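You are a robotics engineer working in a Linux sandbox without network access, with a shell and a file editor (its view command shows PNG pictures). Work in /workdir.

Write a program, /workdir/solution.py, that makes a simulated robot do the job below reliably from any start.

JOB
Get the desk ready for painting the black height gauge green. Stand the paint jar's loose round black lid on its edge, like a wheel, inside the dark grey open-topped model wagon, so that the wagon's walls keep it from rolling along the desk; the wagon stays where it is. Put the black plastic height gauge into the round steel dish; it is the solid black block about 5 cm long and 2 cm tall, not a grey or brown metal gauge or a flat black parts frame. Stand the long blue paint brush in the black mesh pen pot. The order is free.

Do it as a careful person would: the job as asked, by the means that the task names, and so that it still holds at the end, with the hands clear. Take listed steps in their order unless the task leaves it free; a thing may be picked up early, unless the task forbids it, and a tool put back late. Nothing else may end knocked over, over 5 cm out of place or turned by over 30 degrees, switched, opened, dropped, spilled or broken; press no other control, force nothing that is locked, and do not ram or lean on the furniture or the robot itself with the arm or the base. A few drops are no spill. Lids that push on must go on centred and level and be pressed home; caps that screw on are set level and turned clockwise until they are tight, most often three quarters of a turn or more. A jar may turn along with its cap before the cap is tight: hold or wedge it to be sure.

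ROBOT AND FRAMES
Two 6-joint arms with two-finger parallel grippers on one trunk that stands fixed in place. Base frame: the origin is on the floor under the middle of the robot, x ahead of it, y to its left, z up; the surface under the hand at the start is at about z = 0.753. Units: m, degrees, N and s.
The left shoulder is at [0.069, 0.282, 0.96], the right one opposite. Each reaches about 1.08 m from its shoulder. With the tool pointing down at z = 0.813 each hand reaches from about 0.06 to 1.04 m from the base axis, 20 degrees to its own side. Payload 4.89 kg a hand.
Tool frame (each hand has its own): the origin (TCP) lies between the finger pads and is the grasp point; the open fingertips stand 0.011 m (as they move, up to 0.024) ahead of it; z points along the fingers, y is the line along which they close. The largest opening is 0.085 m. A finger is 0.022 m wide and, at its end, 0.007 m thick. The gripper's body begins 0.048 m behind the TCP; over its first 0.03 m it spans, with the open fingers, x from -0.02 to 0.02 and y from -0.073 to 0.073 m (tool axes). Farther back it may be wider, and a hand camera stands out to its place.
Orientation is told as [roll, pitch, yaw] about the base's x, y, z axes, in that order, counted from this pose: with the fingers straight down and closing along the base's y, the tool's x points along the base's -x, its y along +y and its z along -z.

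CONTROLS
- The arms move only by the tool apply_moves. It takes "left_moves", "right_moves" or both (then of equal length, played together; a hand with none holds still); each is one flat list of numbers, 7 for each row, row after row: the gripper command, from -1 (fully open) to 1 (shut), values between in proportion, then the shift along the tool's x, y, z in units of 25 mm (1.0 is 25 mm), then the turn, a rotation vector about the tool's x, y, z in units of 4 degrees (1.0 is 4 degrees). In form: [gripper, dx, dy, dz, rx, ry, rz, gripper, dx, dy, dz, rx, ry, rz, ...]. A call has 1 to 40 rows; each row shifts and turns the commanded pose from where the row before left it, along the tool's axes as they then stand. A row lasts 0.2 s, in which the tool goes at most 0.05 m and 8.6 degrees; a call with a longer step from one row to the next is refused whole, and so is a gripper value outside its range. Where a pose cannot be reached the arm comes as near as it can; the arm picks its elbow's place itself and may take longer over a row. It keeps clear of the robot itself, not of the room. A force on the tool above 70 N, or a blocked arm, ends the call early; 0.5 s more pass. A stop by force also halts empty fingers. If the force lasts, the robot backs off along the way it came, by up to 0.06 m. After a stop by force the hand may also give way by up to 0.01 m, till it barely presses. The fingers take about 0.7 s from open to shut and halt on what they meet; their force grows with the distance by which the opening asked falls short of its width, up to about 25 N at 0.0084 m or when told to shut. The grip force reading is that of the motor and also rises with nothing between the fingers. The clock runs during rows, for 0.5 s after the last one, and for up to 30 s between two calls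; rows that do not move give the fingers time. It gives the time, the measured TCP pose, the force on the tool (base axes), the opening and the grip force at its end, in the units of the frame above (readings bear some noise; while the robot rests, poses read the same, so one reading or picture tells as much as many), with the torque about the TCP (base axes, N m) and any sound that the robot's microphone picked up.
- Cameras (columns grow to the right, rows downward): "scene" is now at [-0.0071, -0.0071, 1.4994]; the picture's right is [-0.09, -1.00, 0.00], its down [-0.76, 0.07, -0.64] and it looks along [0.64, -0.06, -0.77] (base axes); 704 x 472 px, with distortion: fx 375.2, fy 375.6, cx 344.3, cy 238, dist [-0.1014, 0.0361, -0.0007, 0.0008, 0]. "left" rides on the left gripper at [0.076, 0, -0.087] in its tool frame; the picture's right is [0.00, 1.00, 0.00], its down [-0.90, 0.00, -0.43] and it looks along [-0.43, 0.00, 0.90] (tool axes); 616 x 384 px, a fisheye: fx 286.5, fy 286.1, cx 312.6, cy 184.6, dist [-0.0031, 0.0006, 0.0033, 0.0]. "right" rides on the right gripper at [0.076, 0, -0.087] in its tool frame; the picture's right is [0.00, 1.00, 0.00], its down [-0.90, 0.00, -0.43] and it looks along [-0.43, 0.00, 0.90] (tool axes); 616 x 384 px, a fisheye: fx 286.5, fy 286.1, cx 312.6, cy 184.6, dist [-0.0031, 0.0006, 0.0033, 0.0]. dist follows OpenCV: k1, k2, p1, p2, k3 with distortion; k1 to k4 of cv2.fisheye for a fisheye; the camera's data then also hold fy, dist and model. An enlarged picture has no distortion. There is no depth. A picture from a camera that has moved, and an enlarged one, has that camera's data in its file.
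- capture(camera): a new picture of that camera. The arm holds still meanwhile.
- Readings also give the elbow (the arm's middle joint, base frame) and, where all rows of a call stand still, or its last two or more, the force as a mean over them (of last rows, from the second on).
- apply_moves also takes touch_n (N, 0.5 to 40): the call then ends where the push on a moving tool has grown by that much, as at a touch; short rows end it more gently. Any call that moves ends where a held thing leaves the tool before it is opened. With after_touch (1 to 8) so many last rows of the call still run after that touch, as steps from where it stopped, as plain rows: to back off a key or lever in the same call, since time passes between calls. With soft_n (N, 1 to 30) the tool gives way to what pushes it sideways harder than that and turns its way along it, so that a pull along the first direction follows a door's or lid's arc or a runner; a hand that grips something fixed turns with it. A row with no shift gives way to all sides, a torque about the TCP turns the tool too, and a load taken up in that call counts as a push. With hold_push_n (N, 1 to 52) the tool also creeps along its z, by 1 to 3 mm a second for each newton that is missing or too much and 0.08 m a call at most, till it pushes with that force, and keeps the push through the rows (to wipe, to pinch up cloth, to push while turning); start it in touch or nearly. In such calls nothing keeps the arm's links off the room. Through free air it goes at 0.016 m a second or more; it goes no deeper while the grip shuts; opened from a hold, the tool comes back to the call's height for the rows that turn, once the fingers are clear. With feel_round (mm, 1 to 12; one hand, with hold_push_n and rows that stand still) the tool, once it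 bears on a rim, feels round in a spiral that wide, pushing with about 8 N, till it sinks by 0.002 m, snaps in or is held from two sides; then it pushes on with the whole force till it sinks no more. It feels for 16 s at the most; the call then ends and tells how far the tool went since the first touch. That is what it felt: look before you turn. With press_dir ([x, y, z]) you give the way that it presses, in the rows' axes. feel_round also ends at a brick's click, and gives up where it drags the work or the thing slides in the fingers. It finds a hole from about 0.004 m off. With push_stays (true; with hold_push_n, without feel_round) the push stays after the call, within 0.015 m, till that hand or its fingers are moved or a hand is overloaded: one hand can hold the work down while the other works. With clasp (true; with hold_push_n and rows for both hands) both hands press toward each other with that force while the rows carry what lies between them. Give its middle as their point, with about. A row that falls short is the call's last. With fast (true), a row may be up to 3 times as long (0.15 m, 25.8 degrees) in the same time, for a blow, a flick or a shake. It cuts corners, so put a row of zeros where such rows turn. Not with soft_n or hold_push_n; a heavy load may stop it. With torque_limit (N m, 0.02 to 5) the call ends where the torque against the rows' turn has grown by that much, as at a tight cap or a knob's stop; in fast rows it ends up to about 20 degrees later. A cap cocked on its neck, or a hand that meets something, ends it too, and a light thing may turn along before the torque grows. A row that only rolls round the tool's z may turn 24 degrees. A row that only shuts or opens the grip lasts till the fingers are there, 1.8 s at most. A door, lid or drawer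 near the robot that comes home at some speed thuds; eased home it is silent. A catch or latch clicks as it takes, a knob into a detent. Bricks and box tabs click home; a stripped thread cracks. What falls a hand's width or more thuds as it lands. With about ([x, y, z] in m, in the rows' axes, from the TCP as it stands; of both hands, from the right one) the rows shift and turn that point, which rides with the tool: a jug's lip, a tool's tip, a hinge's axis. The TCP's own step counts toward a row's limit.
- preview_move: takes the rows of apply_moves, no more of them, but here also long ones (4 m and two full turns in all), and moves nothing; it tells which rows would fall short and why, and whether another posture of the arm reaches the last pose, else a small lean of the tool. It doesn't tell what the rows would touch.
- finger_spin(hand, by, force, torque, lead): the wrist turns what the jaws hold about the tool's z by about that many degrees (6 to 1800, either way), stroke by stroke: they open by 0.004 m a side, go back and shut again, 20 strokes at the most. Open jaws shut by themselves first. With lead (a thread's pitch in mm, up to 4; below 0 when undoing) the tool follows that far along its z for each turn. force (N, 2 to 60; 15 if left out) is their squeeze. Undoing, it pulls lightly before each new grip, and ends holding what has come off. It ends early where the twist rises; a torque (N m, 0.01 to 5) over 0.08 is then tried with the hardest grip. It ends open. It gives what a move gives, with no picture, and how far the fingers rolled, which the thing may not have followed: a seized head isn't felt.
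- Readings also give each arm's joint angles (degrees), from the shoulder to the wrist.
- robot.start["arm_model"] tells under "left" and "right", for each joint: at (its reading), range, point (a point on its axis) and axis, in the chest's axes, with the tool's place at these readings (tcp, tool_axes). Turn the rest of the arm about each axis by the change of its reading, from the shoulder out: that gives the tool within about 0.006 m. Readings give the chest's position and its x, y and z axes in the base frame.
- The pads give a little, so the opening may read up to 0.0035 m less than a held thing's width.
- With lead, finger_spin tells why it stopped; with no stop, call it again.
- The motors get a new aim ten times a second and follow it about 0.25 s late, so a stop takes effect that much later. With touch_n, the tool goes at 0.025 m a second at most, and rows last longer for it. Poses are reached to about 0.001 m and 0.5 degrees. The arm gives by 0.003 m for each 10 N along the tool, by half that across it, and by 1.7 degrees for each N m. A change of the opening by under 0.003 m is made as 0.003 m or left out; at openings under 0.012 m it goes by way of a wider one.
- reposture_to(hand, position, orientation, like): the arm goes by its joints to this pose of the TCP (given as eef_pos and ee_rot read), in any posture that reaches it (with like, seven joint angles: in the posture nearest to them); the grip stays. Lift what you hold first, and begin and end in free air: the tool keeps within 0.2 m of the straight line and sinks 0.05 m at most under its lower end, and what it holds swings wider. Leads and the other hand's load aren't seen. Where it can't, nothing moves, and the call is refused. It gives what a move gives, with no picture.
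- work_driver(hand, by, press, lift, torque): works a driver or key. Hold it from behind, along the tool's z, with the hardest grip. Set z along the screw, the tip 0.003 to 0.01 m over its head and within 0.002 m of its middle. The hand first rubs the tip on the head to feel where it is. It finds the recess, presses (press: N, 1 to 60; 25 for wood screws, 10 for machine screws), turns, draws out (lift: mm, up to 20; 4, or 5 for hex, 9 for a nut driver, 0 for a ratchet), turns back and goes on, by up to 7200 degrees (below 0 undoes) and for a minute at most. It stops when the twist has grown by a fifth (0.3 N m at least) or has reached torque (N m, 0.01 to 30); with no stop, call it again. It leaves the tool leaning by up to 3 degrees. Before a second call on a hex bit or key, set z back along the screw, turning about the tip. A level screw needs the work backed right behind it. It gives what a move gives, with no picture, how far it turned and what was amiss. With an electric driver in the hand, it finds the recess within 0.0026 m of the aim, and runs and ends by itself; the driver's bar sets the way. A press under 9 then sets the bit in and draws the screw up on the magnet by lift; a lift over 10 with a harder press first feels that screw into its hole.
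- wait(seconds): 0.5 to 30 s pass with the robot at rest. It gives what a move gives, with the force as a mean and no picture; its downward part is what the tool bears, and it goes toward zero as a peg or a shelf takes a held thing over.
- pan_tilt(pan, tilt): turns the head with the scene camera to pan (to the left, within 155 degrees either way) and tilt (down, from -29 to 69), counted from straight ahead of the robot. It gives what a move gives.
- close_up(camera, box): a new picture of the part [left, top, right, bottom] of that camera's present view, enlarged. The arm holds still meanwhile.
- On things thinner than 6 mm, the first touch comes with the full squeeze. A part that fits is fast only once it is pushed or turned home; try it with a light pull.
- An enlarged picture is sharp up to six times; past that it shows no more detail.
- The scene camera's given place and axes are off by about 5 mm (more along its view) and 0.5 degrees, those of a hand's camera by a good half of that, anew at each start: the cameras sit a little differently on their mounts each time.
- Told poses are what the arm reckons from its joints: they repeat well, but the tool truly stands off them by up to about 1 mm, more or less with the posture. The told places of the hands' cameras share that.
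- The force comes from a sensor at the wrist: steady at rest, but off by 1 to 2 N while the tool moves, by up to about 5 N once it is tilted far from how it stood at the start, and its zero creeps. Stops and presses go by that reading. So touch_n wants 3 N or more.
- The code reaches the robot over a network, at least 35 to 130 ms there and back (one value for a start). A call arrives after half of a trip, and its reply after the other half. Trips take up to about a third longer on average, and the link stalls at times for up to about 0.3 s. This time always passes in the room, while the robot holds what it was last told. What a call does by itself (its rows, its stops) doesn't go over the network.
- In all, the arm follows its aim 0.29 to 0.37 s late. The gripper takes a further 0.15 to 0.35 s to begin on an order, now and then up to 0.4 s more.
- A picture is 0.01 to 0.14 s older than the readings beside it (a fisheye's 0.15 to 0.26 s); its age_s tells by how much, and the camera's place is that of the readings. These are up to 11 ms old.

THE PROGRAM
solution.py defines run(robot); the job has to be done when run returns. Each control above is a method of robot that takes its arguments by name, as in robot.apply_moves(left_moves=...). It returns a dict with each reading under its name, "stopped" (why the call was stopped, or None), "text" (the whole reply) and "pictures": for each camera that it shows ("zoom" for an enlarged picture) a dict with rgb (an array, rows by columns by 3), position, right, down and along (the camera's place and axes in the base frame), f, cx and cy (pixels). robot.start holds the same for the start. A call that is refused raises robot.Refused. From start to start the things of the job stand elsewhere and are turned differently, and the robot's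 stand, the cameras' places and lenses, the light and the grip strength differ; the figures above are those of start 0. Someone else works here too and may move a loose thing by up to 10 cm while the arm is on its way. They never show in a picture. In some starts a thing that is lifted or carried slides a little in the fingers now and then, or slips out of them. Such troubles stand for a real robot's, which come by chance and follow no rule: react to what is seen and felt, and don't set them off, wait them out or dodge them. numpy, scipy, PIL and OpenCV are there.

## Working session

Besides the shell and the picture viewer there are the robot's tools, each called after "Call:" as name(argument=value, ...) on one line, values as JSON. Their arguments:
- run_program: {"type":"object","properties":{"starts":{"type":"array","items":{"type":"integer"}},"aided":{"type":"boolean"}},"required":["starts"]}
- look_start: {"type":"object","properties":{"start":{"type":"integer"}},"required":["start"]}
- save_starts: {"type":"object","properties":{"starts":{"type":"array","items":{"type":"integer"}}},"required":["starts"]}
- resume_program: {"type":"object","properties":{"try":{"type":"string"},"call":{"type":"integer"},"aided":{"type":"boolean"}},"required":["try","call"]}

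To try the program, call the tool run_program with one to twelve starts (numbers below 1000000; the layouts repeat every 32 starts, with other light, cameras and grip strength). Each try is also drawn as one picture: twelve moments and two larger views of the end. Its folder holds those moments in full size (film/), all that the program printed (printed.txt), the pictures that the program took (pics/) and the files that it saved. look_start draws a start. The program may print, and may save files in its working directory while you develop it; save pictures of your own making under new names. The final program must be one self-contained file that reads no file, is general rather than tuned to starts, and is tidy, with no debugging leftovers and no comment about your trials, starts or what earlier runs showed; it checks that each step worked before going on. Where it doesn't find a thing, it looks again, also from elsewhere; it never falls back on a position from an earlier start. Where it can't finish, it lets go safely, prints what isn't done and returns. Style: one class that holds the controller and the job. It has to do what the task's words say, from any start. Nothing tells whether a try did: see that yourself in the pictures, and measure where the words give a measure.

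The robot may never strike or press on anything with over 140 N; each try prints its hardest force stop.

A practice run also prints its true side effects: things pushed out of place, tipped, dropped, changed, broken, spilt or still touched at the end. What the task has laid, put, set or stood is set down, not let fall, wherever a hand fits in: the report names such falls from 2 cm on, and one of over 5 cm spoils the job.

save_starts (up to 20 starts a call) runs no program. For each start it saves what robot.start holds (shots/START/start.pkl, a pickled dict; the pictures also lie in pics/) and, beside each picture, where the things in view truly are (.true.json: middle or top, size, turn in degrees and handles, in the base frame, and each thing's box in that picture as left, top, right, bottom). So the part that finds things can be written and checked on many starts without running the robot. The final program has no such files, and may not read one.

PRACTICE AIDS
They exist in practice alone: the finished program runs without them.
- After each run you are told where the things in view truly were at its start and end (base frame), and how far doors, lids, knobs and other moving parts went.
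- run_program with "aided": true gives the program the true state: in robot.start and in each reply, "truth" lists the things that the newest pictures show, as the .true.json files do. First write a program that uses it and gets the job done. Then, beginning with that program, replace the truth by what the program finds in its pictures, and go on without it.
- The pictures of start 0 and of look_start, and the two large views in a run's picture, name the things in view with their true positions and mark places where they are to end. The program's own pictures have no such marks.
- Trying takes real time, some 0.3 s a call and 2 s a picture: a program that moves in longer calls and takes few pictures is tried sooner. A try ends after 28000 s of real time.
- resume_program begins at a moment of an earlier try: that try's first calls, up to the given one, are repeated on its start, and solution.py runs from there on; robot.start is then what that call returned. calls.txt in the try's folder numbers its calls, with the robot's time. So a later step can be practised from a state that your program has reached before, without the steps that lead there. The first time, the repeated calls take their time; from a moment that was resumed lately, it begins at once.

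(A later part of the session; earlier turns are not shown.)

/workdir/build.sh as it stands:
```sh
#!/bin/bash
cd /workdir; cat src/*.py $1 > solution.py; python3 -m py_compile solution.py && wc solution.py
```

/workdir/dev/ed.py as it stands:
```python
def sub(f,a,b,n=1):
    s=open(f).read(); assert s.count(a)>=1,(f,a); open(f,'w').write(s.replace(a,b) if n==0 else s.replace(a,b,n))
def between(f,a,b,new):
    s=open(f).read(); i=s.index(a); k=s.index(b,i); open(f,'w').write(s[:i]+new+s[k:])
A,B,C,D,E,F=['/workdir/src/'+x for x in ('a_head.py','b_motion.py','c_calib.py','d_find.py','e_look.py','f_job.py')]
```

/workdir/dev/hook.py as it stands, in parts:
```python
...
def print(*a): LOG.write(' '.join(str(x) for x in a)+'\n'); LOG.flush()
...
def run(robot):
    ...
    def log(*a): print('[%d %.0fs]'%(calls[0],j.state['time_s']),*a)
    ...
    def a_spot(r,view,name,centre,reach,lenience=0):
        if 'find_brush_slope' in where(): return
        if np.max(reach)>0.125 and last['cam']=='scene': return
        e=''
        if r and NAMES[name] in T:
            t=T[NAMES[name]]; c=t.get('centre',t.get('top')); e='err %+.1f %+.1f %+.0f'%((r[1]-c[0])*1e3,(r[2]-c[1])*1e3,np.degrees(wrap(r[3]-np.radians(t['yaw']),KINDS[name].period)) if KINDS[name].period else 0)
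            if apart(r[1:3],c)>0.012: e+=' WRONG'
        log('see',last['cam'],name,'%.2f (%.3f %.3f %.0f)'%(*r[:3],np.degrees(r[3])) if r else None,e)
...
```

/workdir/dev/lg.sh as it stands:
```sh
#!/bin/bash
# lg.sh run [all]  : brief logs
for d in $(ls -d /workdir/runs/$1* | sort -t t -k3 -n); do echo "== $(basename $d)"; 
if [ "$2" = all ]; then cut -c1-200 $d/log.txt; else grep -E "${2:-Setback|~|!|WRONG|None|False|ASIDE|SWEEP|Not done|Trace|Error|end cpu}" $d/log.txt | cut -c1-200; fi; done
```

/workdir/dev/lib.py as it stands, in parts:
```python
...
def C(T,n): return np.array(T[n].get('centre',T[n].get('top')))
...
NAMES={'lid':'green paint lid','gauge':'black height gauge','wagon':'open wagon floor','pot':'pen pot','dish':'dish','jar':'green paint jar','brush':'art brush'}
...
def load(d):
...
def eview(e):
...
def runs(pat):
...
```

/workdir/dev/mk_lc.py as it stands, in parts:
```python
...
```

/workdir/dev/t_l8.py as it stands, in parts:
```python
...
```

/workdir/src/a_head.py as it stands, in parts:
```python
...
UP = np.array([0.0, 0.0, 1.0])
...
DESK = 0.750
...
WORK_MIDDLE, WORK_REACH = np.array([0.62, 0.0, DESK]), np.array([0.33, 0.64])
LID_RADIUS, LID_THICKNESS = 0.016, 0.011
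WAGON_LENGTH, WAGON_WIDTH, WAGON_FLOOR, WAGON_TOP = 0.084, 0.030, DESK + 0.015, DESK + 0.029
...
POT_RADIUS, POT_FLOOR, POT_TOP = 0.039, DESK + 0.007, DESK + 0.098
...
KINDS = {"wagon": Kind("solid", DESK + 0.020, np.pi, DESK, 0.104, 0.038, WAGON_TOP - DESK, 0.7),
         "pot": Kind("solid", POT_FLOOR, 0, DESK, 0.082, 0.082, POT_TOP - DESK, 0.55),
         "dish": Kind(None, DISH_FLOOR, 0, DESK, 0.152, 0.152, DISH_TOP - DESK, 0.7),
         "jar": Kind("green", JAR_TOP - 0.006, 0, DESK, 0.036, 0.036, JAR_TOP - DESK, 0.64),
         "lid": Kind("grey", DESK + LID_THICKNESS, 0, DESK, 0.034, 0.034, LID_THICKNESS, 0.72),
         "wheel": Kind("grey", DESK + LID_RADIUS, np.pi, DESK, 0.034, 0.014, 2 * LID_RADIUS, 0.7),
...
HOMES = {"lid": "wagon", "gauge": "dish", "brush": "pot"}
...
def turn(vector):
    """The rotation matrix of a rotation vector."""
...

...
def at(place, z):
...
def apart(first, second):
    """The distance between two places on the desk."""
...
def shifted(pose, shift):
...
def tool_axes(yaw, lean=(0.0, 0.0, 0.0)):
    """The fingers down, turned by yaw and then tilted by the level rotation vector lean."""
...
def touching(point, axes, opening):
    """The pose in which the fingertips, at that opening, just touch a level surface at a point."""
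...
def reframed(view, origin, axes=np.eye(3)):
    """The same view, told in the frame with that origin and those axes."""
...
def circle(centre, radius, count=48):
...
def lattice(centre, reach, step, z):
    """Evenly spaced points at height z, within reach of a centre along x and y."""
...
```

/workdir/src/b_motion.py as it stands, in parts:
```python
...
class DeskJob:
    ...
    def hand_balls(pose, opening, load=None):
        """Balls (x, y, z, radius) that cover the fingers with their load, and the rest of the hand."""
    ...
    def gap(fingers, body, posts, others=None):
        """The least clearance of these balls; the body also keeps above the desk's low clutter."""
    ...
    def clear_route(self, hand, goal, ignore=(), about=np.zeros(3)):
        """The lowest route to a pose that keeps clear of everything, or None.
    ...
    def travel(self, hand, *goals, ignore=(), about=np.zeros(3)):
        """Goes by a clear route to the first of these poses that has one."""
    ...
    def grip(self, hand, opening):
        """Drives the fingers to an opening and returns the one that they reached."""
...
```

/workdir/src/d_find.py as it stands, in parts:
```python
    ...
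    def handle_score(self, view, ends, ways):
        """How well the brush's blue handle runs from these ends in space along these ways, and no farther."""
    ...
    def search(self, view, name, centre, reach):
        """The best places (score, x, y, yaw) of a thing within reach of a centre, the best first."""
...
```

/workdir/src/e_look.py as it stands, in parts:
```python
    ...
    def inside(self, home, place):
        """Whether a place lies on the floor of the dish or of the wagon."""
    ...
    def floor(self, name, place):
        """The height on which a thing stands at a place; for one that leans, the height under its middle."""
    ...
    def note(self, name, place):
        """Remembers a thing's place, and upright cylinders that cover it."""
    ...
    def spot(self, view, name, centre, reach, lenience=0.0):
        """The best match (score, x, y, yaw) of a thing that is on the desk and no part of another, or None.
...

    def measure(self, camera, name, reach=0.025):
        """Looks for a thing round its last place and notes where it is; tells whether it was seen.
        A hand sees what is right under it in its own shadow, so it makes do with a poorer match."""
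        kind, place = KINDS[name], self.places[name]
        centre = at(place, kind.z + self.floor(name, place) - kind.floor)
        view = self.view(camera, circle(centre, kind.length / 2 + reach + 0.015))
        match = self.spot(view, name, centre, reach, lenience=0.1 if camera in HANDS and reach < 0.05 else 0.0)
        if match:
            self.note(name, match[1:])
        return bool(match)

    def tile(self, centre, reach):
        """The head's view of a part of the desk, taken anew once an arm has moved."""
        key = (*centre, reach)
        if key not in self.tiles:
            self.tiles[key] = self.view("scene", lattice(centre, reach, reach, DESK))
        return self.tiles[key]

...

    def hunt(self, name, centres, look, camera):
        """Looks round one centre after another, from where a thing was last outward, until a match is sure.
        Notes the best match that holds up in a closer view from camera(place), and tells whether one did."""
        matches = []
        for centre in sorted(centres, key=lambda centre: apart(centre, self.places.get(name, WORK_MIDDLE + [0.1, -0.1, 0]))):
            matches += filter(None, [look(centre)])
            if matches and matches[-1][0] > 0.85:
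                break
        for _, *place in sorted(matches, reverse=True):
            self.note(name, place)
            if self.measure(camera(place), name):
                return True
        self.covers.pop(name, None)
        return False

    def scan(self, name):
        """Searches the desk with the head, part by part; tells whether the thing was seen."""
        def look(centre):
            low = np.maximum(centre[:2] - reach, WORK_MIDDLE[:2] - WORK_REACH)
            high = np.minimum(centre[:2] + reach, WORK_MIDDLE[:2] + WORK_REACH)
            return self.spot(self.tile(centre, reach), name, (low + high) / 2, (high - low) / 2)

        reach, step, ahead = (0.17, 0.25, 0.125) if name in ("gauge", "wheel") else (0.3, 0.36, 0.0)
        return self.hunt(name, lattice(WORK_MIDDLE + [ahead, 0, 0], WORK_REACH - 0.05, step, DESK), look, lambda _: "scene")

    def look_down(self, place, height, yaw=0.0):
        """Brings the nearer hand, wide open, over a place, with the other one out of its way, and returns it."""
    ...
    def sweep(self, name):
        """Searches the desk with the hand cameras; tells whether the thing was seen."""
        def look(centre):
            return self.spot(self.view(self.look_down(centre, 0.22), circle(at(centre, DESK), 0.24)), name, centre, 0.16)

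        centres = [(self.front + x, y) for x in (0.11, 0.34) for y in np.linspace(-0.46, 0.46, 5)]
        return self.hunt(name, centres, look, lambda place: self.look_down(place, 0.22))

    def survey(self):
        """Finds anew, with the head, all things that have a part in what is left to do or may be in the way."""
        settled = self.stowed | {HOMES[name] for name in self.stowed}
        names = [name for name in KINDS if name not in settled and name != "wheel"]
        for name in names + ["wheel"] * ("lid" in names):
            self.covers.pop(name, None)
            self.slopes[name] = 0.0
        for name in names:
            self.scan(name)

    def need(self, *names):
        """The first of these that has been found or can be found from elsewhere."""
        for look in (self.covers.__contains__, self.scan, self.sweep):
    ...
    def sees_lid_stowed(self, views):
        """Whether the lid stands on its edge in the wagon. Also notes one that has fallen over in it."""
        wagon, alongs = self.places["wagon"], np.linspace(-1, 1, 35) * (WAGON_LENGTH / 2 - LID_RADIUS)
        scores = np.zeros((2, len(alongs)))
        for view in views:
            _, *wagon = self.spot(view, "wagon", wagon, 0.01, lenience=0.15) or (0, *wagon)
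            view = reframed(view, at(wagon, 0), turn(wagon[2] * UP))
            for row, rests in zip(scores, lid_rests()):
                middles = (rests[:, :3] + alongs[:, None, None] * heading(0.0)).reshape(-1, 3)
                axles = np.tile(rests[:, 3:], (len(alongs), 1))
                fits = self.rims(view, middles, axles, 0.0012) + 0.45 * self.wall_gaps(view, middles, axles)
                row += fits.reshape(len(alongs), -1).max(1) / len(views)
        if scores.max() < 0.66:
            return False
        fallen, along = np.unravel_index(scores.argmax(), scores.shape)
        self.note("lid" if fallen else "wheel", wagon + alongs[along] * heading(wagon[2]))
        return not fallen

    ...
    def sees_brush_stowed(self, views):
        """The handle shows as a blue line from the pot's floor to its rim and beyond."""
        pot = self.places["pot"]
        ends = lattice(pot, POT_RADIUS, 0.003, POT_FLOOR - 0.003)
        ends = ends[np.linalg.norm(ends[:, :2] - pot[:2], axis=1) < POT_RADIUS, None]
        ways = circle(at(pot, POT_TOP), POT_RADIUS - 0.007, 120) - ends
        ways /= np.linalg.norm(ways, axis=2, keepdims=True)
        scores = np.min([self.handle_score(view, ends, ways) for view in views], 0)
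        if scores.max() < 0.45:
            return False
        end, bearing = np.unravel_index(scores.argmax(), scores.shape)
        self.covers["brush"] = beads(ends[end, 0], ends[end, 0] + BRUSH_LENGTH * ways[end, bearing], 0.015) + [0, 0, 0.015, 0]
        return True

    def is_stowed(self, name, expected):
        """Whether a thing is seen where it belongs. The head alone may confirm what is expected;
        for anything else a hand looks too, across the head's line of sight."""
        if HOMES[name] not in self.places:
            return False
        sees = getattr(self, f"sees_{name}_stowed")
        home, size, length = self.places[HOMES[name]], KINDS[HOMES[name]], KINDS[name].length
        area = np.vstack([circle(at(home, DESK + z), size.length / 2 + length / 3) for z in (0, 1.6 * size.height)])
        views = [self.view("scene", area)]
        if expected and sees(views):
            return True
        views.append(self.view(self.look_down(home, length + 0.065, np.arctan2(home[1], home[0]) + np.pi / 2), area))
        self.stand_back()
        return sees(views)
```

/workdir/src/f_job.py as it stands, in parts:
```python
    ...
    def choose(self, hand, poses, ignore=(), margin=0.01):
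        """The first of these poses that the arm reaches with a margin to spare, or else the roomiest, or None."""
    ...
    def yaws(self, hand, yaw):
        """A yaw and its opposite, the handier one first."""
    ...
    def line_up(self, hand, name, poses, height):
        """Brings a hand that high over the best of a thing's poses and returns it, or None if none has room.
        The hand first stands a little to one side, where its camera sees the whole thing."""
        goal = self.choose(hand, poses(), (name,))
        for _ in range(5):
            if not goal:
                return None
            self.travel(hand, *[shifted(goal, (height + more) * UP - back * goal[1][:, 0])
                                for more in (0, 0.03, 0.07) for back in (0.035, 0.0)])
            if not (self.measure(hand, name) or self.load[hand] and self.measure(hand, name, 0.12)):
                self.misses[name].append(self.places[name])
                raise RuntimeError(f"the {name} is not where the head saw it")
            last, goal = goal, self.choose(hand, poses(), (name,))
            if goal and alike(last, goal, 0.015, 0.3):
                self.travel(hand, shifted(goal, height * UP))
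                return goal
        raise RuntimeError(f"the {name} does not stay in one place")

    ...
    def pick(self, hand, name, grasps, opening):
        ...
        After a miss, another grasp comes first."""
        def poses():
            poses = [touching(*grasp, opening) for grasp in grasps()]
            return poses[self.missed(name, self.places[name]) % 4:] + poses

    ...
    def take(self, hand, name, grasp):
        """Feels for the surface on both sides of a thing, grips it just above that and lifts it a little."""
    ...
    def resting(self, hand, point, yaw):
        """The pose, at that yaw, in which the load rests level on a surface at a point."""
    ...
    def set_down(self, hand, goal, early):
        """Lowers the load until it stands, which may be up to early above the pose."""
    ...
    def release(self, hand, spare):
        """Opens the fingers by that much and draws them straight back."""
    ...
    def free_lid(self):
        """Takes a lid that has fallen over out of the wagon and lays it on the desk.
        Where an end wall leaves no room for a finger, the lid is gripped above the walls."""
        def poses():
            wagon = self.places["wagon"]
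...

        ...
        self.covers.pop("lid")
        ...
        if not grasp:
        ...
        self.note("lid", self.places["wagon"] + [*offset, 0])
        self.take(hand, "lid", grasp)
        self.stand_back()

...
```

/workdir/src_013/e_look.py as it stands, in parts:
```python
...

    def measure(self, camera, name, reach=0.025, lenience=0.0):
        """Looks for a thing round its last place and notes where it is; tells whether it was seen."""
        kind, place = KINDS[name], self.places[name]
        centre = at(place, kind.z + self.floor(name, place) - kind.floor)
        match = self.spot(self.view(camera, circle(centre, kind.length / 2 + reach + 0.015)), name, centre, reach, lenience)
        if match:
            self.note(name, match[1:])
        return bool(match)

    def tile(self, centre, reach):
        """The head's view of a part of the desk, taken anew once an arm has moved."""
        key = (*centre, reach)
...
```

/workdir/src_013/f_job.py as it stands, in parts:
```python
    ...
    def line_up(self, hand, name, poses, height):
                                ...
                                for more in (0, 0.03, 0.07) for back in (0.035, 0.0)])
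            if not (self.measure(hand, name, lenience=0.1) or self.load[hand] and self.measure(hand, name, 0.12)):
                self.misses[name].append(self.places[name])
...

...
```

Call:
run_program(starts=[32,33,38,41,43,44,45,50], aided=true)

```text
start 32: the program ran to its end; ended at 376 s after 257 calls; force stops 0; side effects: none; picture: runs/015_start32/film.png
truly, at the start (base frame, m): green paint lid middle [0.382, 0.0, 0.755], turned -90.0 degrees; open wagon floor top [0.597, 0.081, 0.765], turned -3.0 degrees; black height gauge middle [0.72, -0.07, 0.763], turned 57.0 degrees; dish top [0.504, -0.324, 0.764], turned -31.0 degrees; art brush middle [0.475, 0.19, 0.755], turned -165.0 degrees; pen pot middle [0.517, 0.343, 0.799], turned -153.0 degrees; sprue offcut middle [0.502, -0.309, 0.765], turned -11.0 degrees; steel parts dish middle [0.504, -0.324, 0.771], turned -31.0 degrees; sprue offcut middle [0.505, -0.339, 0.765], turned 4.0 degrees; tweezers middle [0.703, 0.234, 0.757], turned -58.0 degrees; tweezers leg middle [0.705, 0.239, 0.757], turned to -0.0 degrees (shut 0.0, open 5.0); green paint jar middle [0.402, -0.089, 0.77], turned -147.0 degrees; open wagon middle [0.597, 0.081, 0.767], turned -3.0 degrees; desk lamp head middle [0.966, 0.179, 1.17], turned to -0.0 degrees (shut -25.0, open 50.0); cross screwdriver middle [0.82, 0.41, 0.765], turned -4.0 degrees; scratched height gauge middle [0.745, 0.019, 0.759], turned 180.0 degrees
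truly, at the end (base frame, m): green paint lid middle [0.593, 0.081, 0.781], turned 178.0 degrees; open wagon floor top [0.596, 0.081, 0.765], turned -3.0 degrees; black height gauge middle [0.47, -0.323, 0.774], turned 90.0 degrees; dish top [0.504, -0.324, 0.764], turned -31.0 degrees; art brush middle [0.515, 0.313, 0.847], turned -81.0 degrees; pen pot middle [0.517, 0.343, 0.799], turned -153.0 degrees; sprue offcut middle [0.505, -0.339, 0.765], turned 4.0 degrees
truly, parts that move: tweezers leg turns from 0 (shut) to 5 (open) degrees: -0 at the start, -0 to -0 on the way, -0 at the end; desk lamp head turns from -25 (shut) to 50 (open) degrees: -0 at the start, -0 to -0 on the way, -0 at the end; keyboard fn key slides from 0 (shut) to 4 (open) mm: -0 at the start, -0 to -0 on the way, -0 at the end; keyboard menu key slides from 0 (shut) to 4 (open) mm: -0 at the start, -0 to -0 on the way, -0 at the end; keyboard second alt key slides from 0 (shut) to 4 (open) mm: -0 at the start, -0 to -0 on the way, -0 at the end; keyboard second ctrl key slides from 0 (shut) to 4 (open) mm: -0 at the start, -0 to -0 on the way, -0 at the end; speed knob turns from 0 (shut) to 270 (open) degrees: 0 at the start, 0 to 0 on the way, 0 at the end; direction slider slides from 0 (shut) to 18 (open) mm: 18 at the start, 18 to 18 on the way, 18 at the end

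start 33: the program ran to its end; ended at 455 s after 331 calls; force stops 0; side effects: none; picture: runs/015_start33/film.png
truly, at the start (base frame, m): green paint lid middle [0.382, 0.0, 0.755], turned -90.0 degrees; open wagon floor top [0.552, 0.168, 0.765], turned -1.0 degrees; black height gauge middle [0.822, -0.244, 0.763], turned -67.0 degrees; dish top [0.548, -0.388, 0.764], turned 46.0 degrees; art brush middle [0.44, 0.25, 0.755], turned 0.0 degrees; pen pot middle [0.448, 0.32, 0.799], turned -23.0 degrees; open wagon middle [0.552, 0.168, 0.767], turned -1.0 degrees; tweezers middle [0.703, 0.234, 0.757], turned -58.0 degrees; tweezers leg middle [0.705, 0.239, 0.757], turned to -0.0 degrees (shut 0.0, open 5.0); green paint jar middle [0.436, 0.063, 0.77], turned -59.0 degrees; cross screwdriver middle [0.82, 0.41, 0.765], turned -4.0 degrees; steel parts dish middle [0.548, -0.388, 0.771], turned 46.0 degrees; desk lamp head middle [0.966, 0.179, 1.17], turned to -0.0 degrees (shut -25.0, open 50.0); small screwdriver middle [0.74, 0.555, 0.754], turned 28.0 degrees; pencil middle [0.86, 0.375, 0.754], turned 1.0 degrees
truly, at the end (base frame, m): green paint lid middle [0.562, 0.168, 0.781], turned -1.0 degrees; open wagon floor top [0.552, 0.168, 0.765], turned -1.0 degrees; black height gauge middle [0.549, -0.355, 0.774], turned 0.0 degrees; dish top [0.548, -0.388, 0.764], turned 46.0 degrees; art brush middle [0.452, 0.29, 0.847], turned -79.0 degrees; pen pot middle [0.448, 0.32, 0.799], turned -23.0 degrees
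truly, parts that move: tweezers leg turns from 0 (shut) to 5 (open) degrees: -0 at the start, -0 to -0 on the way, -0 at the end; desk lamp head turns from -25 (shut) to 50 (open) degrees: -0 at the start, -0 to -0 on the way, -0 at the end; open wagon axle turns from 0 (shut) to 360 (open) degrees: -1.3 at the start, -1.3 to -1.3 on the way, -1.3 at the end; open wagon axle turns from 0 (shut) to 360 (open) degrees: -1.3 at the start, -1.3 to -1.3 on the way, -1.3 at the end; keyboard forward arrow key slides from 0 (shut) to 4 (open) mm: -0 at the start, -0 to -0 on the way, -0 at the end; keyboard down arrow key slides from 0 (shut) to 4 (open) mm: -0 at the start, -0 to -0 on the way, -0 at the end; keyboard back arrow key slides from 0 (shut) to 4 (open) mm: -0 at the start, -0 to -0 on the way, -0 at the end; keyboard second ctrl key slides from 0 (shut) to 4 (open) mm: -0 at the start, -0 to -0 on the way, -0 at the end

start 38: the program ran to its end; ended at 264 s after 194 calls; force stops 0; side effects: none; picture: runs/015_start38/film.png
truly, at the start (base frame, m): green paint lid middle [0.382, 0.0, 0.755], turned -90.0 degrees; open wagon floor top [0.554, 0.02, 0.765], turned 83.0 degrees; black height gauge middle [0.686, -0.135, 0.763], turned 149.0 degrees; dish top [0.455, -0.469, 0.764], turned 95.0 degrees; art brush middle [0.439, 0.121, 0.755], turned -4.0 degrees; pen pot middle [0.54, 0.461, 0.799], turned -139.0 degrees; desk lamp head middle [0.966, 0.179, 1.17], turned to -0.0 degrees (shut -25.0, open 50.0); tweezers middle [0.703, 0.234, 0.757], turned -58.0 degrees; tweezers leg middle [0.705, 0.239, 0.757], turned to -0.0 degrees (shut 0.0, open 5.0); cross screwdriver middle [0.82, 0.41, 0.765], turned -4.0 degrees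; small screwdriver middle [0.74, 0.555, 0.754], turned 28.0 degrees; pencil middle [0.86, 0.375, 0.754], turned 1.0 degrees; sprue offcut middle [0.466, -0.46, 0.765], turned 130.0 degrees; open wagon middle [0.554, 0.02, 0.767], turned 83.0 degrees; steel parts dish middle [0.455, -0.469, 0.771], turned 95.0 degrees
truly, at the end (base frame, m): green paint lid middle [0.555, 0.003, 0.781], turned 73.0 degrees; open wagon floor top [0.554, 0.02, 0.765], turned 83.0 degrees; black height gauge middle [0.48, -0.493, 0.774], turned -135.0 degrees; dish top [0.455, -0.469, 0.764], turned 95.0 degrees; art brush middle [0.545, 0.432, 0.847], turned -79.0 degrees; pen pot middle [0.54, 0.461, 0.799], turned -139.0 degrees; steel parts dish middle [0.455, -0.469, 0.771], turned 95.0 degrees
truly, parts that move: desk lamp head turns from -25 (shut) to 50 (open) degrees: -0 at the start, -0 to -0 on the way, -0 at the end; tweezers leg turns from 0 (shut) to 5 (open) degrees: -0 at the start, -0 to -0 on the way, -0 at the end; keyboard fn key slides from 0 (shut) to 4 (open) mm: -0 at the start, -0 to -0 on the way, -0 at the end; keyboard menu key slides from 0 (shut) to 4 (open) mm: -0 at the start, -0 to -0 on the way, -0 at the end; speed knob turns from 0 (shut) to 270 (open) degrees: 0 at the start, 0 to 0 on the way, 0 at the end; direction slider slides from 0 (shut) to 18 (open) mm: 18 at the start, 18 to 18 on the way, 18 at the end; throttle power key slides from 0 (shut) to 2 (open) mm: -0 at the start, -0 to -0 on the way, -0 at the end; ink pad lid turns from 0 (shut) to 178 (open) degrees: 178 at the start, 178 to 178 on the way, 178 at the end

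start 41: the program ran to its end; ended at 369 s after 257 calls; force stops 0; side effects: none; picture: runs/015_start41/film.png
truly, at the start (base frame, m): green paint lid middle [0.382, 0.0, 0.755], turned -90.0 degrees; open wagon floor top [0.489, 0.135, 0.765], turned -56.0 degrees; black height gauge middle [0.741, -0.146, 0.763], turned -27.0 degrees; dish top [0.499, -0.442, 0.764], turned 145.0 degrees; art brush middle [0.444, 0.378, 0.755], turned 4.0 degrees; pen pot middle [0.617, 0.422, 0.799], turned 83.0 degrees; tweezers middle [0.703, 0.234, 0.757], turned -58.0 degrees; tweezers leg middle [0.705, 0.239, 0.757], turned to -0.0 degrees (shut 0.0, open 5.0); green paint jar middle [0.602, -0.091, 0.77], turned 60.0 degrees; open wagon middle [0.489, 0.135, 0.767], turned -56.0 degrees; small screwdriver middle [0.74, 0.555, 0.754], turned 28.0 degrees; rubber stamp middle [0.585, 0.64, 0.788], turned -90.0 degrees; cross screwdriver middle [0.82, 0.41, 0.765], turned -4.0 degrees; steel parts dish middle [0.499, -0.442, 0.771], turned 145.0 degrees
truly, at the end (base frame, m): green paint lid middle [0.491, 0.135, 0.781], turned -55.0 degrees; open wagon floor top [0.49, 0.134, 0.765], turned -55.0 degrees; black height gauge middle [0.469, -0.442, 0.774], turned -89.0 degrees; dish top [0.499, -0.442, 0.764], turned 145.0 degrees; art brush middle [0.622, 0.393, 0.847], turned -80.0 degrees; pen pot middle [0.617, 0.422, 0.799], turned 83.0 degrees; steel parts dish middle [0.499, -0.442, 0.771], turned 145.0 degrees
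truly, parts that move: tweezers leg turns from 0 (shut) to 5 (open) degrees: -0 at the start, -0 to -0 on the way, -0 at the end; keyboard fn key slides from 0 (shut) to 4 (open) mm: -0 at the start, -0 to -0 on the way, -0 at the end; keyboard second alt key slides from 0 (shut) to 4 (open) mm: -0 at the start, -0 to -0 on the way, -0 at the end; keyboard menu key slides from 0 (shut) to 4 (open) mm: -0 at the start, -0 to -0 on the way, -0 at the end; keyboard second ctrl key slides from 0 (shut) to 4 (open) mm: -0 at the start, -0 to -0 on the way, -0 at the end; keyboard back arrow key slides from 0 (shut) to 4 (open) mm: -0 at the start, -0 to -0 on the way, -0 at the end; speed knob turns from 0 (shut) to 270 (open) degrees: 0 at the start, 0 to 0 on the way, 0 at the end; direction slider slides from 0 (shut) to 18 (open) mm: 18 at the start, 18 to 18 on the way, 18 at the end

start 43: the program ran to its end; ended at 410 s after 284 calls; force stops 0; side effects: none; picture: runs/015_start43/film.png
truly, at the start (base frame, m): green paint lid middle [0.432, 0.0, 0.755], turned -90.0 degrees; open wagon floor top [0.504, 0.081, 0.765], turned 57.0 degrees; black height gauge middle [0.794, -0.201, 0.763], turned -169.0 degrees; dish top [0.594, -0.36, 0.764], turned -107.0 degrees; art brush middle [0.537, 0.279, 0.755], turned -137.0 degrees; pen pot middle [0.572, 0.5, 0.799], turned 81.0 degrees; green paint jar middle [0.445, -0.234, 0.77], turned -152.0 degrees; steel parts dish middle [0.594, -0.36, 0.771], turned -107.0 degrees; tweezers middle [0.753, 0.234, 0.757], turned -58.0 degrees; tweezers leg middle [0.755, 0.239, 0.757], turned to -0.0 degrees (shut 0.0, open 5.0); open wagon middle [0.504, 0.081, 0.767], turned 57.0 degrees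; desk lamp head middle [1.016, 0.179, 1.17], turned to -0.0 degrees (shut -25.0, open 50.0)
truly, at the end (base frame, m): green paint lid middle [0.503, 0.08, 0.781], turned -123.0 degrees; open wagon floor top [0.503, 0.08, 0.765], turned 57.0 degrees; black height gauge middle [0.58, -0.337, 0.774], turned -150.0 degrees; dish top [0.594, -0.36, 0.764], turned -107.0 degrees; art brush middle [0.583, 0.472, 0.847], turned -73.0 degrees; pen pot middle [0.572, 0.5, 0.799], turned 81.0 degrees
truly, parts that move: tweezers leg turns from 0 (shut) to 5 (open) degrees: -0 at the start, -0 to -0 on the way, -0 at the end; desk lamp head turns from -25 (shut) to 50 (open) degrees: -0 at the start, -0 to -0 on the way, -0 at the end; keyboard menu key slides from 0 (shut) to 4 (open) mm: -0 at the start, -0 to -0 on the way, -0 at the end; keyboard second ctrl key slides from 0 (shut) to 4 (open) mm: -0 at the start, -0 to -0 on the way, -0 at the end; keyboard fn key slides from 0 (shut) to 4 (open) mm: -0 at the start, -0 to -0 on the way, -0 at the end; keyboard back arrow key slides from 0 (shut) to 4 (open) mm: -0 at the start, -0 to -0 on the way, -0 at the end; keyboard second alt key slides from 0 (shut) to 4 (open) mm: -0 at the start, -0 to -0 on the way, -0 at the end; keyboard down arrow key slides from 0 (shut) to 4 (open) mm: -0 at the start, -0 to -0 on the way, -0 at the end

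start 44: the program ran to its end; ended at 383 s after 257 calls; force stops 0; side effects: none; picture: runs/015_start44/film.png
truly, at the start (base frame, m): green paint lid middle [0.432, 0.05, 0.755], turned -90.0 degrees; open wagon floor top [0.458, 0.16, 0.765], turned -143.0 degrees; black height gauge middle [0.731, -0.013, 0.763], turned -136.0 degrees; dish top [0.535, -0.454, 0.764], turned -161.0 degrees; art brush middle [0.482, 0.466, 0.755], turned -152.0 degrees; pen pot middle [0.61, 0.39, 0.799], turned -109.0 degrees; green paint jar middle [0.613, -0.218, 0.77], turned 41.0 degrees; open wagon middle [0.458, 0.16, 0.767], turned -143.0 degrees
truly, at the end (base frame, m): green paint lid middle [0.465, 0.164, 0.781], turned 38.0 degrees; open wagon floor top [0.461, 0.162, 0.765], turned -143.0 degrees; black height gauge middle [0.521, -0.485, 0.774], turned 150.0 degrees; dish top [0.535, -0.454, 0.764], turned -161.0 degrees; art brush middle [0.616, 0.361, 0.847], turned -81.0 degrees; pen pot middle [0.61, 0.39, 0.799], turned -109.0 degrees
truly, parts that move: keyboard fn key slides from 0 (shut) to 4 (open) mm: -0 at the start, -0 to -0 on the way, -0 at the end; tweezers leg turns from 0 (shut) to 5 (open) degrees: -0 at the start, -0 to -0 on the way, -0 at the end; direction slider slides from 0 (shut) to 18 (open) mm: 18 at the start, 18 to 18 on the way, 18 at the end; speed knob turns from 0 (shut) to 270 (open) degrees: 0 at the start, 0 to 0 on the way, 0 at the end; throttle power key slides from 0 (shut) to 2 (open) mm: -0 at the start, -0 to -0 on the way, -0 at the end; ink pad lid turns from 0 (shut) to 178 (open) degrees: 178 at the start, 178 to 178 on the way, 178 at the end; scale tare button slides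 from 0 (shut) to 2 (open) mm: -0 at the start, -0 to -0 on the way, -0 at the end

start 45: the program ran to its end; ended at 355 s after 279 calls; force stops 0; side effects: none; picture: runs/015_start45/film.png
truly, at the start (base frame, m): green paint lid middle [0.382, 0.0, 0.755], turned -90.0 degrees; open wagon floor top [0.589, -0.095, 0.765], turned -116.0 degrees; black height gauge middle [0.664, -0.182, 0.763], turned -35.0 degrees; dish top [0.508, -0.286, 0.764], turned -84.0 degrees; art brush middle [0.545, 0.142, 0.755], turned -74.0 degrees; pen pot middle [0.475, 0.331, 0.799], turned -17.0 degrees; sprue offcut middle [0.519, -0.275, 0.765], turned -64.0 degrees; sprue offcut middle [0.497, -0.295, 0.765], turned -49.0 degrees; steel parts dish middle [0.508, -0.286, 0.771], turned -84.0 degrees; tweezers middle [0.703, 0.234, 0.757], turned -58.0 degrees; tweezers leg middle [0.705, 0.239, 0.757], turned to -0.0 degrees (shut 0.0, open 5.0); green paint jar middle [0.446, -0.124, 0.77], turned 138.0 degrees; open wagon middle [0.589, -0.095, 0.767], turned -116.0 degrees; scratched height gauge middle [0.745, 0.019, 0.759], turned 180.0 degrees; blister pack middle [0.843, 0.119, 0.756], turned -96.0 degrees; grey height gauge middle [0.786, 0.026, 0.76], turned -53.0 degrees
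truly, at the end (base frame, m): green paint lid middle [0.586, -0.1, 0.781], turned -115.0 degrees; open wagon floor top [0.587, -0.099, 0.765], turned -116.0 degrees; black height gauge middle [0.54, -0.279, 0.773], turned 62.0 degrees; dish top [0.508, -0.286, 0.764], turned -84.0 degrees; art brush middle [0.483, 0.303, 0.847], turned -76.0 degrees; pen pot middle [0.475, 0.331, 0.799], turned -17.0 degrees
truly, parts that move: tweezers leg turns from 0 (shut) to 5 (open) degrees: -0 at the start, -0 to -0 on the way, -0 at the end; open wagon axle turns from 0 (shut) to 360 (open) degrees: 0.6 at the start, 0.6 to 0.6 on the way, 0.6 at the end; open wagon axle turns from 0 (shut) to 360 (open) degrees: -0 at the start, -0 to -0 on the way, -0 at the end; open wagon axle turns from 0 (shut) to 360 (open) degrees: 38.2 at the start, 38.2 to 39.1 on the way, 39.1 at the end; open wagon axle turns from 0 (shut) to 360 (open) degrees: 38.3 at the start, 38.3 to 39.1 on the way, 39.1 at the end; keyboard second ctrl key slides from 0 (shut) to 4 (open) mm: -0 at the start, -0 to -0 on the way, -0 at the end; keyboard back arrow key slides from 0 (shut) to 4 (open) mm: -0 at the start, -0 to -0 on the way, -0 at the end; keyboard forward arrow key slides from 0 (shut) to 4 (open) mm: -0 at the start, -0 to -0 on the way, -0 at the end

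start 50: the program ran to its end; ended at 435 s after 336 calls; force stops 0; side effects: open wagon was pushed out of place; picture: runs/015_start50/film.png
truly, at the start (base frame, m): green paint lid middle [0.382, 0.0, 0.755], turned -90.0 degrees; open wagon floor top [0.575, 0.069, 0.765], turned -79.0 degrees; black height gauge middle [0.769, -0.202, 0.763], turned 86.0 degrees; dish top [0.515, -0.278, 0.764], turned -88.0 degrees; art brush middle [0.444, 0.104, 0.755], turned 171.0 degrees; pen pot middle [0.475, 0.361, 0.799], turned -141.0 degrees; tweezers middle [0.703, 0.234, 0.757], turned -58.0 degrees; tweezers leg middle [0.705, 0.239, 0.757], turned to -0.0 degrees (shut 0.0, open 5.0); cross screwdriver middle [0.82, 0.41, 0.765], turned -4.0 degrees; desk lamp head middle [0.966, 0.179, 1.17], turned to -0.0 degrees (shut -25.0, open 50.0); pencil middle [0.86, 0.375, 0.754], turned 1.0 degrees; small screwdriver middle [0.74, 0.555, 0.754], turned 28.0 degrees; green paint jar middle [0.575, -0.118, 0.77], turned 63.0 degrees; sprue offcut middle [0.527, -0.268, 0.765], turned -68.0 degrees; steel parts dish middle [0.515, -0.278, 0.771], turned -88.0 degrees; blister pack middle [0.843, 0.119, 0.756], turned -96.0 degrees
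truly, at the end (base frame, m): green paint lid middle [0.591, 0.161, 0.778], turned 130.0 degrees; open wagon floor top [0.588, 0.15, 0.765], turned -96.0 degrees; black height gauge middle [0.494, -0.251, 0.774], turned 45.0 degrees; dish top [0.515, -0.278, 0.764], turned -88.0 degrees; art brush middle [0.479, 0.331, 0.847], turned -79.0 degrees; pen pot middle [0.475, 0.361, 0.799], turned -141.0 degrees
truly, parts that move: tweezers leg turns from 0 (shut) to 5 (open) degrees: -0 at the start, -0 to -0 on the way, -0 at the end; desk lamp head turns from -25 (shut) to 50 (open) degrees: -0 at the start, -0 to -0 on the way, -0 at the end; open wagon axle turns from 0 (shut) to 360 (open) degrees: 0 at the start, 0 to 0 on the way, 0 at the end; open wagon axle turns from 0 (shut) to 360 (open) degrees: 0 at the start, 0 to 0 on the way, 0 at the end; model shunter axle turns from 0 (shut) to 360 (open) degrees: 0 at the start, 0 to 0 on the way, 0 at the end; keyboard back arrow key slides from 0 (shut) to 4 (open) mm: -0 at the start, -0 to -0 on the way, -0 at the end; keyboard down arrow key slides from 0 (shut) to 4 (open) mm: -0 at the start, -0 to -0 on the way, -0 at the end; keyboard second ctrl key slides from 0 (shut) to 4 (open) mm: -0 at the start, -0 to -0 on the way, -0 at the end
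```

```bash
cd /workdir; dev/lg.sh 015 "DROP|FREE|SLOPE|Setback|!|ASIDE|SWEEP|Not done|Trace|Error|~ truth.*(lid|wagon)|check lid|check.*False" | grep -v "forced drop" | cut -c1-150 | awk '{k=$0; sub(/^[^]]*\]/,"",k); if (k!=p) print; p=k}'
```

```text
== 015_start32
[73 97s] DROP wheel [0.614 0.07  0.833]
[95 122s] check lid 2 False [0.615, 0.083, 0.778] 32
[95 122s] FREE [0.614 0.08  3.081] [0.615, 0.083, 0.778]
[106 143s] ASIDE left
[158 235s] check lid 2 True [0.593, 0.081, 0.781] 90
== 015_start33
[74 93s] DROP wheel [0.547 0.178 0.833]
[96 115s] check lid 2 False [0.552, 0.166, 0.778] 149
[96 115s] FREE [ 0.551  0.168 -0.016] [0.552, 0.166, 0.778]
[107 134s] ASIDE left
[165 223s] check lid 2 True [0.562, 0.168, 0.781] 90
Setback: the brush lies too tight to be gripped near its bristles.
[220 293s] ASIDE left
[240 325s] check brush 2 False [0.566, 0.347, 0.755] 0
[244 328s] SLOPE 0 [0.568 0.347 1.566] [0.566, 0.347, 0.755] 90.0
   ! stopped 258 _run_code>stow_brush>travel stopped in row 11 (left hand): the held thing left the tool; the comma [[0.5526, 0.3245, 0.8892]] t 348.1
Setback: the left hand stopped: stopped in row 11 (left hand): the held thing left the tool; the commanded pose is now the measured one.
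[275 366s] check brush 2 False [0.545, 0.353, 0.755] 54
[279 369s] SLOPE 0 [0.546 0.354 1.957] [0.545, 0.353, 0.755] 112.0
[319 442s] check lid 2 True [0.562, 0.168, 0.781] 90
== 015_start38
[76 98s] DROP wheel [0.562 0.002 0.833]
[98 122s] check lid 2 True [0.555, 0.003, 0.781] 90
== 015_start41
[76 97s] DROP wheel [0.472 0.139 0.834]
[98 120s] check lid 2 False [0.483, 0.147, 0.778] 31
[98 120s] FREE [0.482 0.146 2.168] [0.483, 0.147, 0.778]
[109 140s] ASIDE left
[161 232s] check lid 2 True [0.491, 0.135, 0.781] 90
== 015_start43
[74 102s] DROP wheel [0.504 0.105 0.833]
[96 127s] check lid 2 False [0.52, 0.101, 0.778] 148
[96 127s] FREE [0.518 0.101 0.996] [0.52, 0.101, 0.778]
[107 148s] ASIDE left
[162 245s] check lid 2 True [0.503, 0.08, 0.781] 90
Setback: the brush is not where the head saw it.
[228 325s] check brush 2 False [0.505, 0.193, 0.755] 0
[232 329s] SLOPE 0 [0.505 0.192 3.961] [0.505, 0.193, 0.755] -133.0
[272 395s] check lid 2 True [0.503, 0.08, 0.781] 90
== 015_start44
[73 99s] DROP wheel [0.431 0.155 0.834]
[95 123s] check lid 2 False [0.441, 0.144, 0.778] 149
[95 123s] FREE [0.44  0.146 0.64 ] [0.441, 0.144, 0.778]
   ~ truth 104 free_lid>take>grip green paint lid [0.441, 0.144, 0.778] -> [0.444, 0.147, 0.778] 72.0 149
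[106 144s] ASIDE left
[161 241s] check lid 2 True [0.465, 0.164, 0.781] 90
== 015_start45
[74 94s] DROP wheel [ 0.592 -0.127  0.834]
[96 117s] check lid 2 False [0.576, -0.117, 0.778] 149
[96 117s] FREE [ 0.578 -0.121  1.125] [0.576, -0.117, 0.778]
   ~ truth 105 free_lid>take>grip green paint lid [0.576, -0.117, 0.778] -> [0.574, -0.122, 0.778] -168.0 149
   ~ truth 105 free_lid>take>grip open wagon floor [0.589, -0.095, 0.765] -> [0.587, -0.099, 0.765] -116.0 None
[107 136s] ASIDE right
[163 227s] check lid 2 True [0.586, -0.1, 0.781] 90
   ! stopped 185 put_in>line_up>travel stopped in row 19 (right hand): the held thing left the tool; the comm [[0.4214, 0.4008, 1.1991], [0.5545, -0.2
Setback: the right hand stopped: stopped in row 19 (right hand): the held thing left the tool; the commanded pose is now the measured one.
[267 341s] check lid 2 True [0.586, -0.1, 0.781] 90
== 015_start50
[74 97s] DROP wheel [0.581 0.085 0.833]
[95 122s] check lid 2 False [0.575, 0.081, 0.778] 149
[98 122s] SWEEP wagon
Setback: the wagon is not to be seen.
   ~ truth 198 _run_code>stow_brush>travel green paint lid [0.575, 0.081, 0.778] -> [0.591, 0.161, 0.778] 130.0 150
   ~ truth 198 _run_code>stow_brush>travel open wagon floor [0.575, 0.069, 0.765] -> [0.588, 0.15, 0.765] -96.0 None
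   ! stopped 207 stow_brush>set_down>feel stopped in row 8 (left hand): the held thing left the tool; the comman [[0.4764, 0.3467, 0.9005]] t 269.8
[225 300s] check lid 2 False [0.591, 0.161, 0.778] 150
[250 326s] SWEEP wagon
Setback: the right hand has no clear way.
[275 360s] check lid 2 False [0.591, 0.161, 0.778] 150
[278 360s] SWEEP wagon
Setback: the wagon is not to be seen.
[324 420s] check lid 2 False [0.591, 0.161, 0.778] 150
Not done: the lid is not in the wagon.
```

```bash
cd /workdir/dev; python3 mk_lc.py; python3 t_l8.py | grep -oE "(up|LEAN|empty) +2 015_[0-9]+ +[0-9. |]+" | cut -c1-58 | paste - - ; cat > t_w.py <<'EOF'
from lib import *
name=sys.argv[1]; out=[]
for d in runs('01[45]_start*'):
    data=load(d); tr=[];fa=[]; k=0
    for e in data:
        if 'tile' not in e['stack'] or 'survey' not in e['stack'] or np.ptp(e['pts'][:,0])<0.5: continue
        k+=1
        if k>7: break
        j,v=eview(e); c=C(e['truth'],NAMES[name])
        ms=j.search(v,name,e['pts'].mean(0),0.3)
        tr+=[m[0] for m in ms if apart(m[1:],c)<0.008][:1]; fa+=[m for m in ms if apart(m[1:],c)>0.04 and m[1]>e['front'] and abs(m[2])<0.64][:1]
    print(d[-11:].replace('start',''),np.round([min(tr),max(tr)],2) if tr else None,np.round(max(fa),2) if fa else None,end=' || ')
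EOF
python3 t_w.py wagon
```

```text
54
LEAN  2 015_32  0.52 0.80 | 0.70 1.04 | 0.53 0.92         	LEAN  2 015_33  0.57 0.93 | 0.59 1.13 | 0.53 0.95
LEAN  2 015_41  0.78 1.29 | 0.59 0.99 | 0.68 1.14         	LEAN  2 015_43  0.65 1.19 | 0.61 1.05 | 0.59 1.06
LEAN  2 015_44  0.67 0.90 | 0.70 1.23 | 0.61 1.04         	LEAN  2 015_45  0.69 0.96 | 0.59 1.07 | 0.56 0.98
LEAN  2 015_50  0.73 0.94 | 0.68 0.82 | 0.67 0.84         	LEAN  2 015_50  0.75 1.01 | 0.63 0.67 | 0.64 0.84
up    2 015_32  0.89 0.25 | 1.14 0.93 | 0.96 0.59	up    2 015_33  0.86 0.36 | 1.13 0.96 | 0.93 0.59         
up    2 015_38  0.87 0.99 | 0.81 0.32 | 0.82 0.61	up    2 015_41  1.14 1.17 | 0.69 0.38 | 0.91 0.64         
up    2 015_43  0.77 0.48 | 0.82 0.30 | 0.76 0.37	up    2 015_44  0.81 0.21 | 0.99 1.19 | 0.90 0.68         
up    2 015_45  1.09 1.10 | 0.78 0.29 | 0.93 0.59	
014_33 [0.9  0.93] [ 0.51  0.87 -0.6   2.42] || 014_35 [0.91 0.95] [0.45 0.92 0.1  2.2 ] || 014_36 [0.87 0.96] [0.72 0.89 0.06 2.2 ] || 014_39 [0.81 0.87] [0.39 0.61 0.4  2.12] || 014_41 [0.71 0.92] [0.51 0.46 0.17 2.16] || 014_47 [0.9  0.95] [0.53 0.93 0.13 0.58] || 015_32 [0.92 0.95] [0.49 0.92 0.09 2.18] || 015_33 [0.92 0.94] [ 0.5   0.87 -0.6   2.4 ] || 015_38 [0.93 0.98] [0.54 0.93 0.11 2.22] || 015_41 [0.73 0.93] [0.47 0.92 0.1  2.2 ] || 015_43 [0.9  0.95] [ 0.46  0.92 -0.6   2.3 ] || 015_44 [0.98 0.99] [0.4  0.91 0.04 1.36] || 015_45 [0.91 0.93] [0.49 0.92 0.1  2.21] || 015_50 [0.66 0.93] [0.54 0.93 0.12 2.16] || 
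```

```bash
cd /workdir && cat > /tmp/e6.py <<'EOF'
exec(open('/workdir/dev/ed.py').read())
between(E,'    def measure(self','    def tile','''    def measure(self, camera, name, reach=0.025, lenience=0.0):
        """Looks for a thing round its last place and notes where it is; tells whether it was seen."""
        kind, place = KINDS[name], self.places[name]
        centre = at(place, kind.z + self.floor(name, place) - kind.floor)
        view = self.view(camera, circle(centre, kind.length / 2 + reach + 0.015))
        match = self.spot(view, name, centre, reach, lenience)
        if match:
            self.note(name, match[1:])
        return bool(match)

''')
sub(F,"if not (self.measure(hand, name) or","if not (self.measure(hand, name, lenience=0.1) or")
sub(E,"def hunt(self, name, centres, look, camera):","def hunt(self, name, centres, look, confirm):")
sub(E,"that holds up in a closer view from camera(place), and tells","that a closer look confirms, and tells")
sub(E,"if self.measure(camera(place), name):","if confirm():")
sub(E,'''        return self.hunt(name, lattice(WORK_MIDDLE + [ahead, 0, 0], WORK_REACH - 0.05, step, DESK), look, lambda _: "scene")''',
'''        centres = lattice(WORK_MIDDLE + [ahead, 0, 0], WORK_REACH - 0.05, step, DESK)
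        return self.hunt(name, centres, look, lambda: self.measure("scene", name))''')
sub(E,'''look, lambda place: self.look_down(place, 0.22))''','''look, lambda: self.measure(self.look_down(self.places[name], 0.22), name, lenience=0.1))''')
sub(E,'''        for name in names:
            self.scan(name)
''','''        for name in names:
            known = name in HOMES.values() and name in self.places
            if not (known and self.measure("scene", name, 0.005, lenience=0.15)):
                self.scan(name)
''')
sub(E,'''all things that have a part in what is left to do or may be in the way."""''','''all things that have a part in what is left to do or may be in the way.
        A container that has not moved is known again even if something lies across it."""''')
between(E,'''        wagon, alongs = self.places["wagon"], np''','''            for row, rests in''','''        alongs = np.linspace(-1, 1, 35) * (WAGON_LENGTH / 2 - LID_RADIUS)
        scores = np.zeros((2, len(alongs)))
        for view in views:
            match = self.spot(view, "wagon", self.places["wagon"], 0.01, lenience=0.15)
            self.note("wagon", match[1:] if match else self.places["wagon"])
            wagon = self.places["wagon"]
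            view = reframed(view, at(wagon, 0), turn(wagon[2] * UP))
''')
between(F,'''        def poses():
            wagon = self.places["wagon"]
            point = at(wagon[:2] + offset''','''        self.take(hand, "lid", grasp)''','''        lid = self.places["lid"]
        hand = "right" if lid[1] < 0 else "left"
        point = at(lid, WAGON_FLOOR if apart(lid, self.places["wagon"]) < 0.009 else WAGON_TOP + 0.005)
        self.grip(hand, 0.044)
        grasps = [touching(point, tool_axes(yaw), 0.044) for yaw in self.yaws(hand, lid[2] + np.pi / 2)]
        grasp = self.choose(hand, grasps, ("wagon", "lid"))
        if not grasp:
            raise RuntimeError("there is no room for the hand over the wagon")
        self.travel(hand, shifted(grasp, 0.035 * UP))
''')
sub('/workdir/dev/hook.py',"if np.max(reach)>0.125 and last['cam']=='scene': return","if (np.max(reach)>0.125 or np.max(reach)<0.011) and last['cam']=='scene': return")
EOF
python3 /tmp/e6.py; cd dev; cat > t_b.py <<'EOF'
from lib import *
for d in runs('01[345]_start*'):
    data=load(d); prev=None; seen=set()
    for e in data:
        p=e['places'].get('pot')
        if not('is_stowed' in e['stack'] and p is not None and apart(e['pts'].mean(0),p)<0.005): continue
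        j,v=eview(e); t=e['truth']['art brush']; pot=p
        ends = lattice(pot, POT_RADIUS, 0.003, POT_FLOOR - 0.003)
        ends = ends[np.linalg.norm(ends[:, :2] - pot[:2], axis=1) < POT_RADIUS, None]
        ways = circle(at(pot, POT_TOP), POT_RADIUS - 0.007, 120) - ends
        ways /= np.linalg.norm(ways, axis=2, keepdims=True)
        s=j.handle_score(v,ends,ways)
        if e['cam']=='scene': prev=s; continue
        k=round(t['centre'][2],2)
        if k in seen: continue
        seen.add(k); print(d[-11:].replace('start',''),t['centre'][2],'%.2f %.2f %.2f'%(prev.max(),s.max(),np.minimum(prev,s).max()),end=' || ')
EOF
python3 t_b.py
```

```text
013_32 0.755 0.03 0.07 0.02 || 013_35 0.803 0.09 0.26 0.05 || 013_36 0.83 0.09 0.84 0.09 || 013_39 0.811 0.06 0.15 0.06 || 013_41 0.755 0.01 0.01 0.00 || 013_41 0.804 0.06 0.29 0.06 || 013_44 0.805 0.10 0.14 0.07 || 014_33 0.755 0.09 0.06 0.06 || 014_35 0.757 0.06 0.03 0.02 || 014_36 0.755 0.08 0.05 0.01 || 014_39 0.811 0.06 0.28 0.06 || 014_41 0.753 0.10 0.23 0.02 || 014_47 0.755 0.08 0.15 0.06 || 015_32 0.847 0.92 0.90 0.74 || 015_33 0.755 0.09 0.03 0.03 || 015_33 0.847 0.95 0.97 0.78 || 015_38 0.847 0.87 0.87 0.62 || 015_41 0.847 0.93 0.96 0.76 || 015_43 0.755 0.10 0.02 0.02 || 015_43 0.847 0.94 1.00 0.87 || 015_44 0.847 0.84 0.89 0.84 || 015_45 0.847 0.87 0.97 0.86 || 015_50 0.847 0.88 0.87 0.84 || 
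```

```bash
cd /workdir && sed -i 's/if scores.max() < 0.45:/if scores.max() < 0.4:/' src/e_look.py && cat > dev/x_misc.py <<'EOF'

def extra(j,log,wrapm,T):
    rng=np.random.default_rng(); done=set(); put=j.put_in; lu=j.line_up
    def put_in(hand,home,seats,depth,early):
        name=j.load[hand].name
        if name=='wheel' and name not in done:
            done.add(name)
            spots=lattice((j.front+0.18,0.0),(0.13,0.25),0.02,DESK); rng.shuffle(spots)
            posts=j.posts(); posts[:,3]+=0.01
            for s in spots:
                g=j.resting(hand,s,rng.uniform(-1.5,1.5))
                if j.gap(*j.hand_balls(g,0.04,j.load[hand]),posts)>0.005 and not j.inside('dish',s) and j.clear_route(hand,shifted(g,0.03*UP)): break
            j.travel(hand,shifted(g,0.03*UP)); j.set_down(hand,g,0.02); j.release(hand,0.014)
            log('DROP wheel stood',s); raise RuntimeError('forced drop')
        put(hand,home,seats,depth,early)
    tight=rng.choice(['lid','brush'])
    def line_up(hand,name,poses,height):
        r=lu(hand,name,poses,height)
        if name in('gauge',tight) and name not in done:
            done.add(name); return None
        return r
    j.put_in=put_in; j.line_up=line_up
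EOF
./build.sh "dev/hook.py dev/x_misc.py"
```

```text
 1507  9632 83950 solution.py
```

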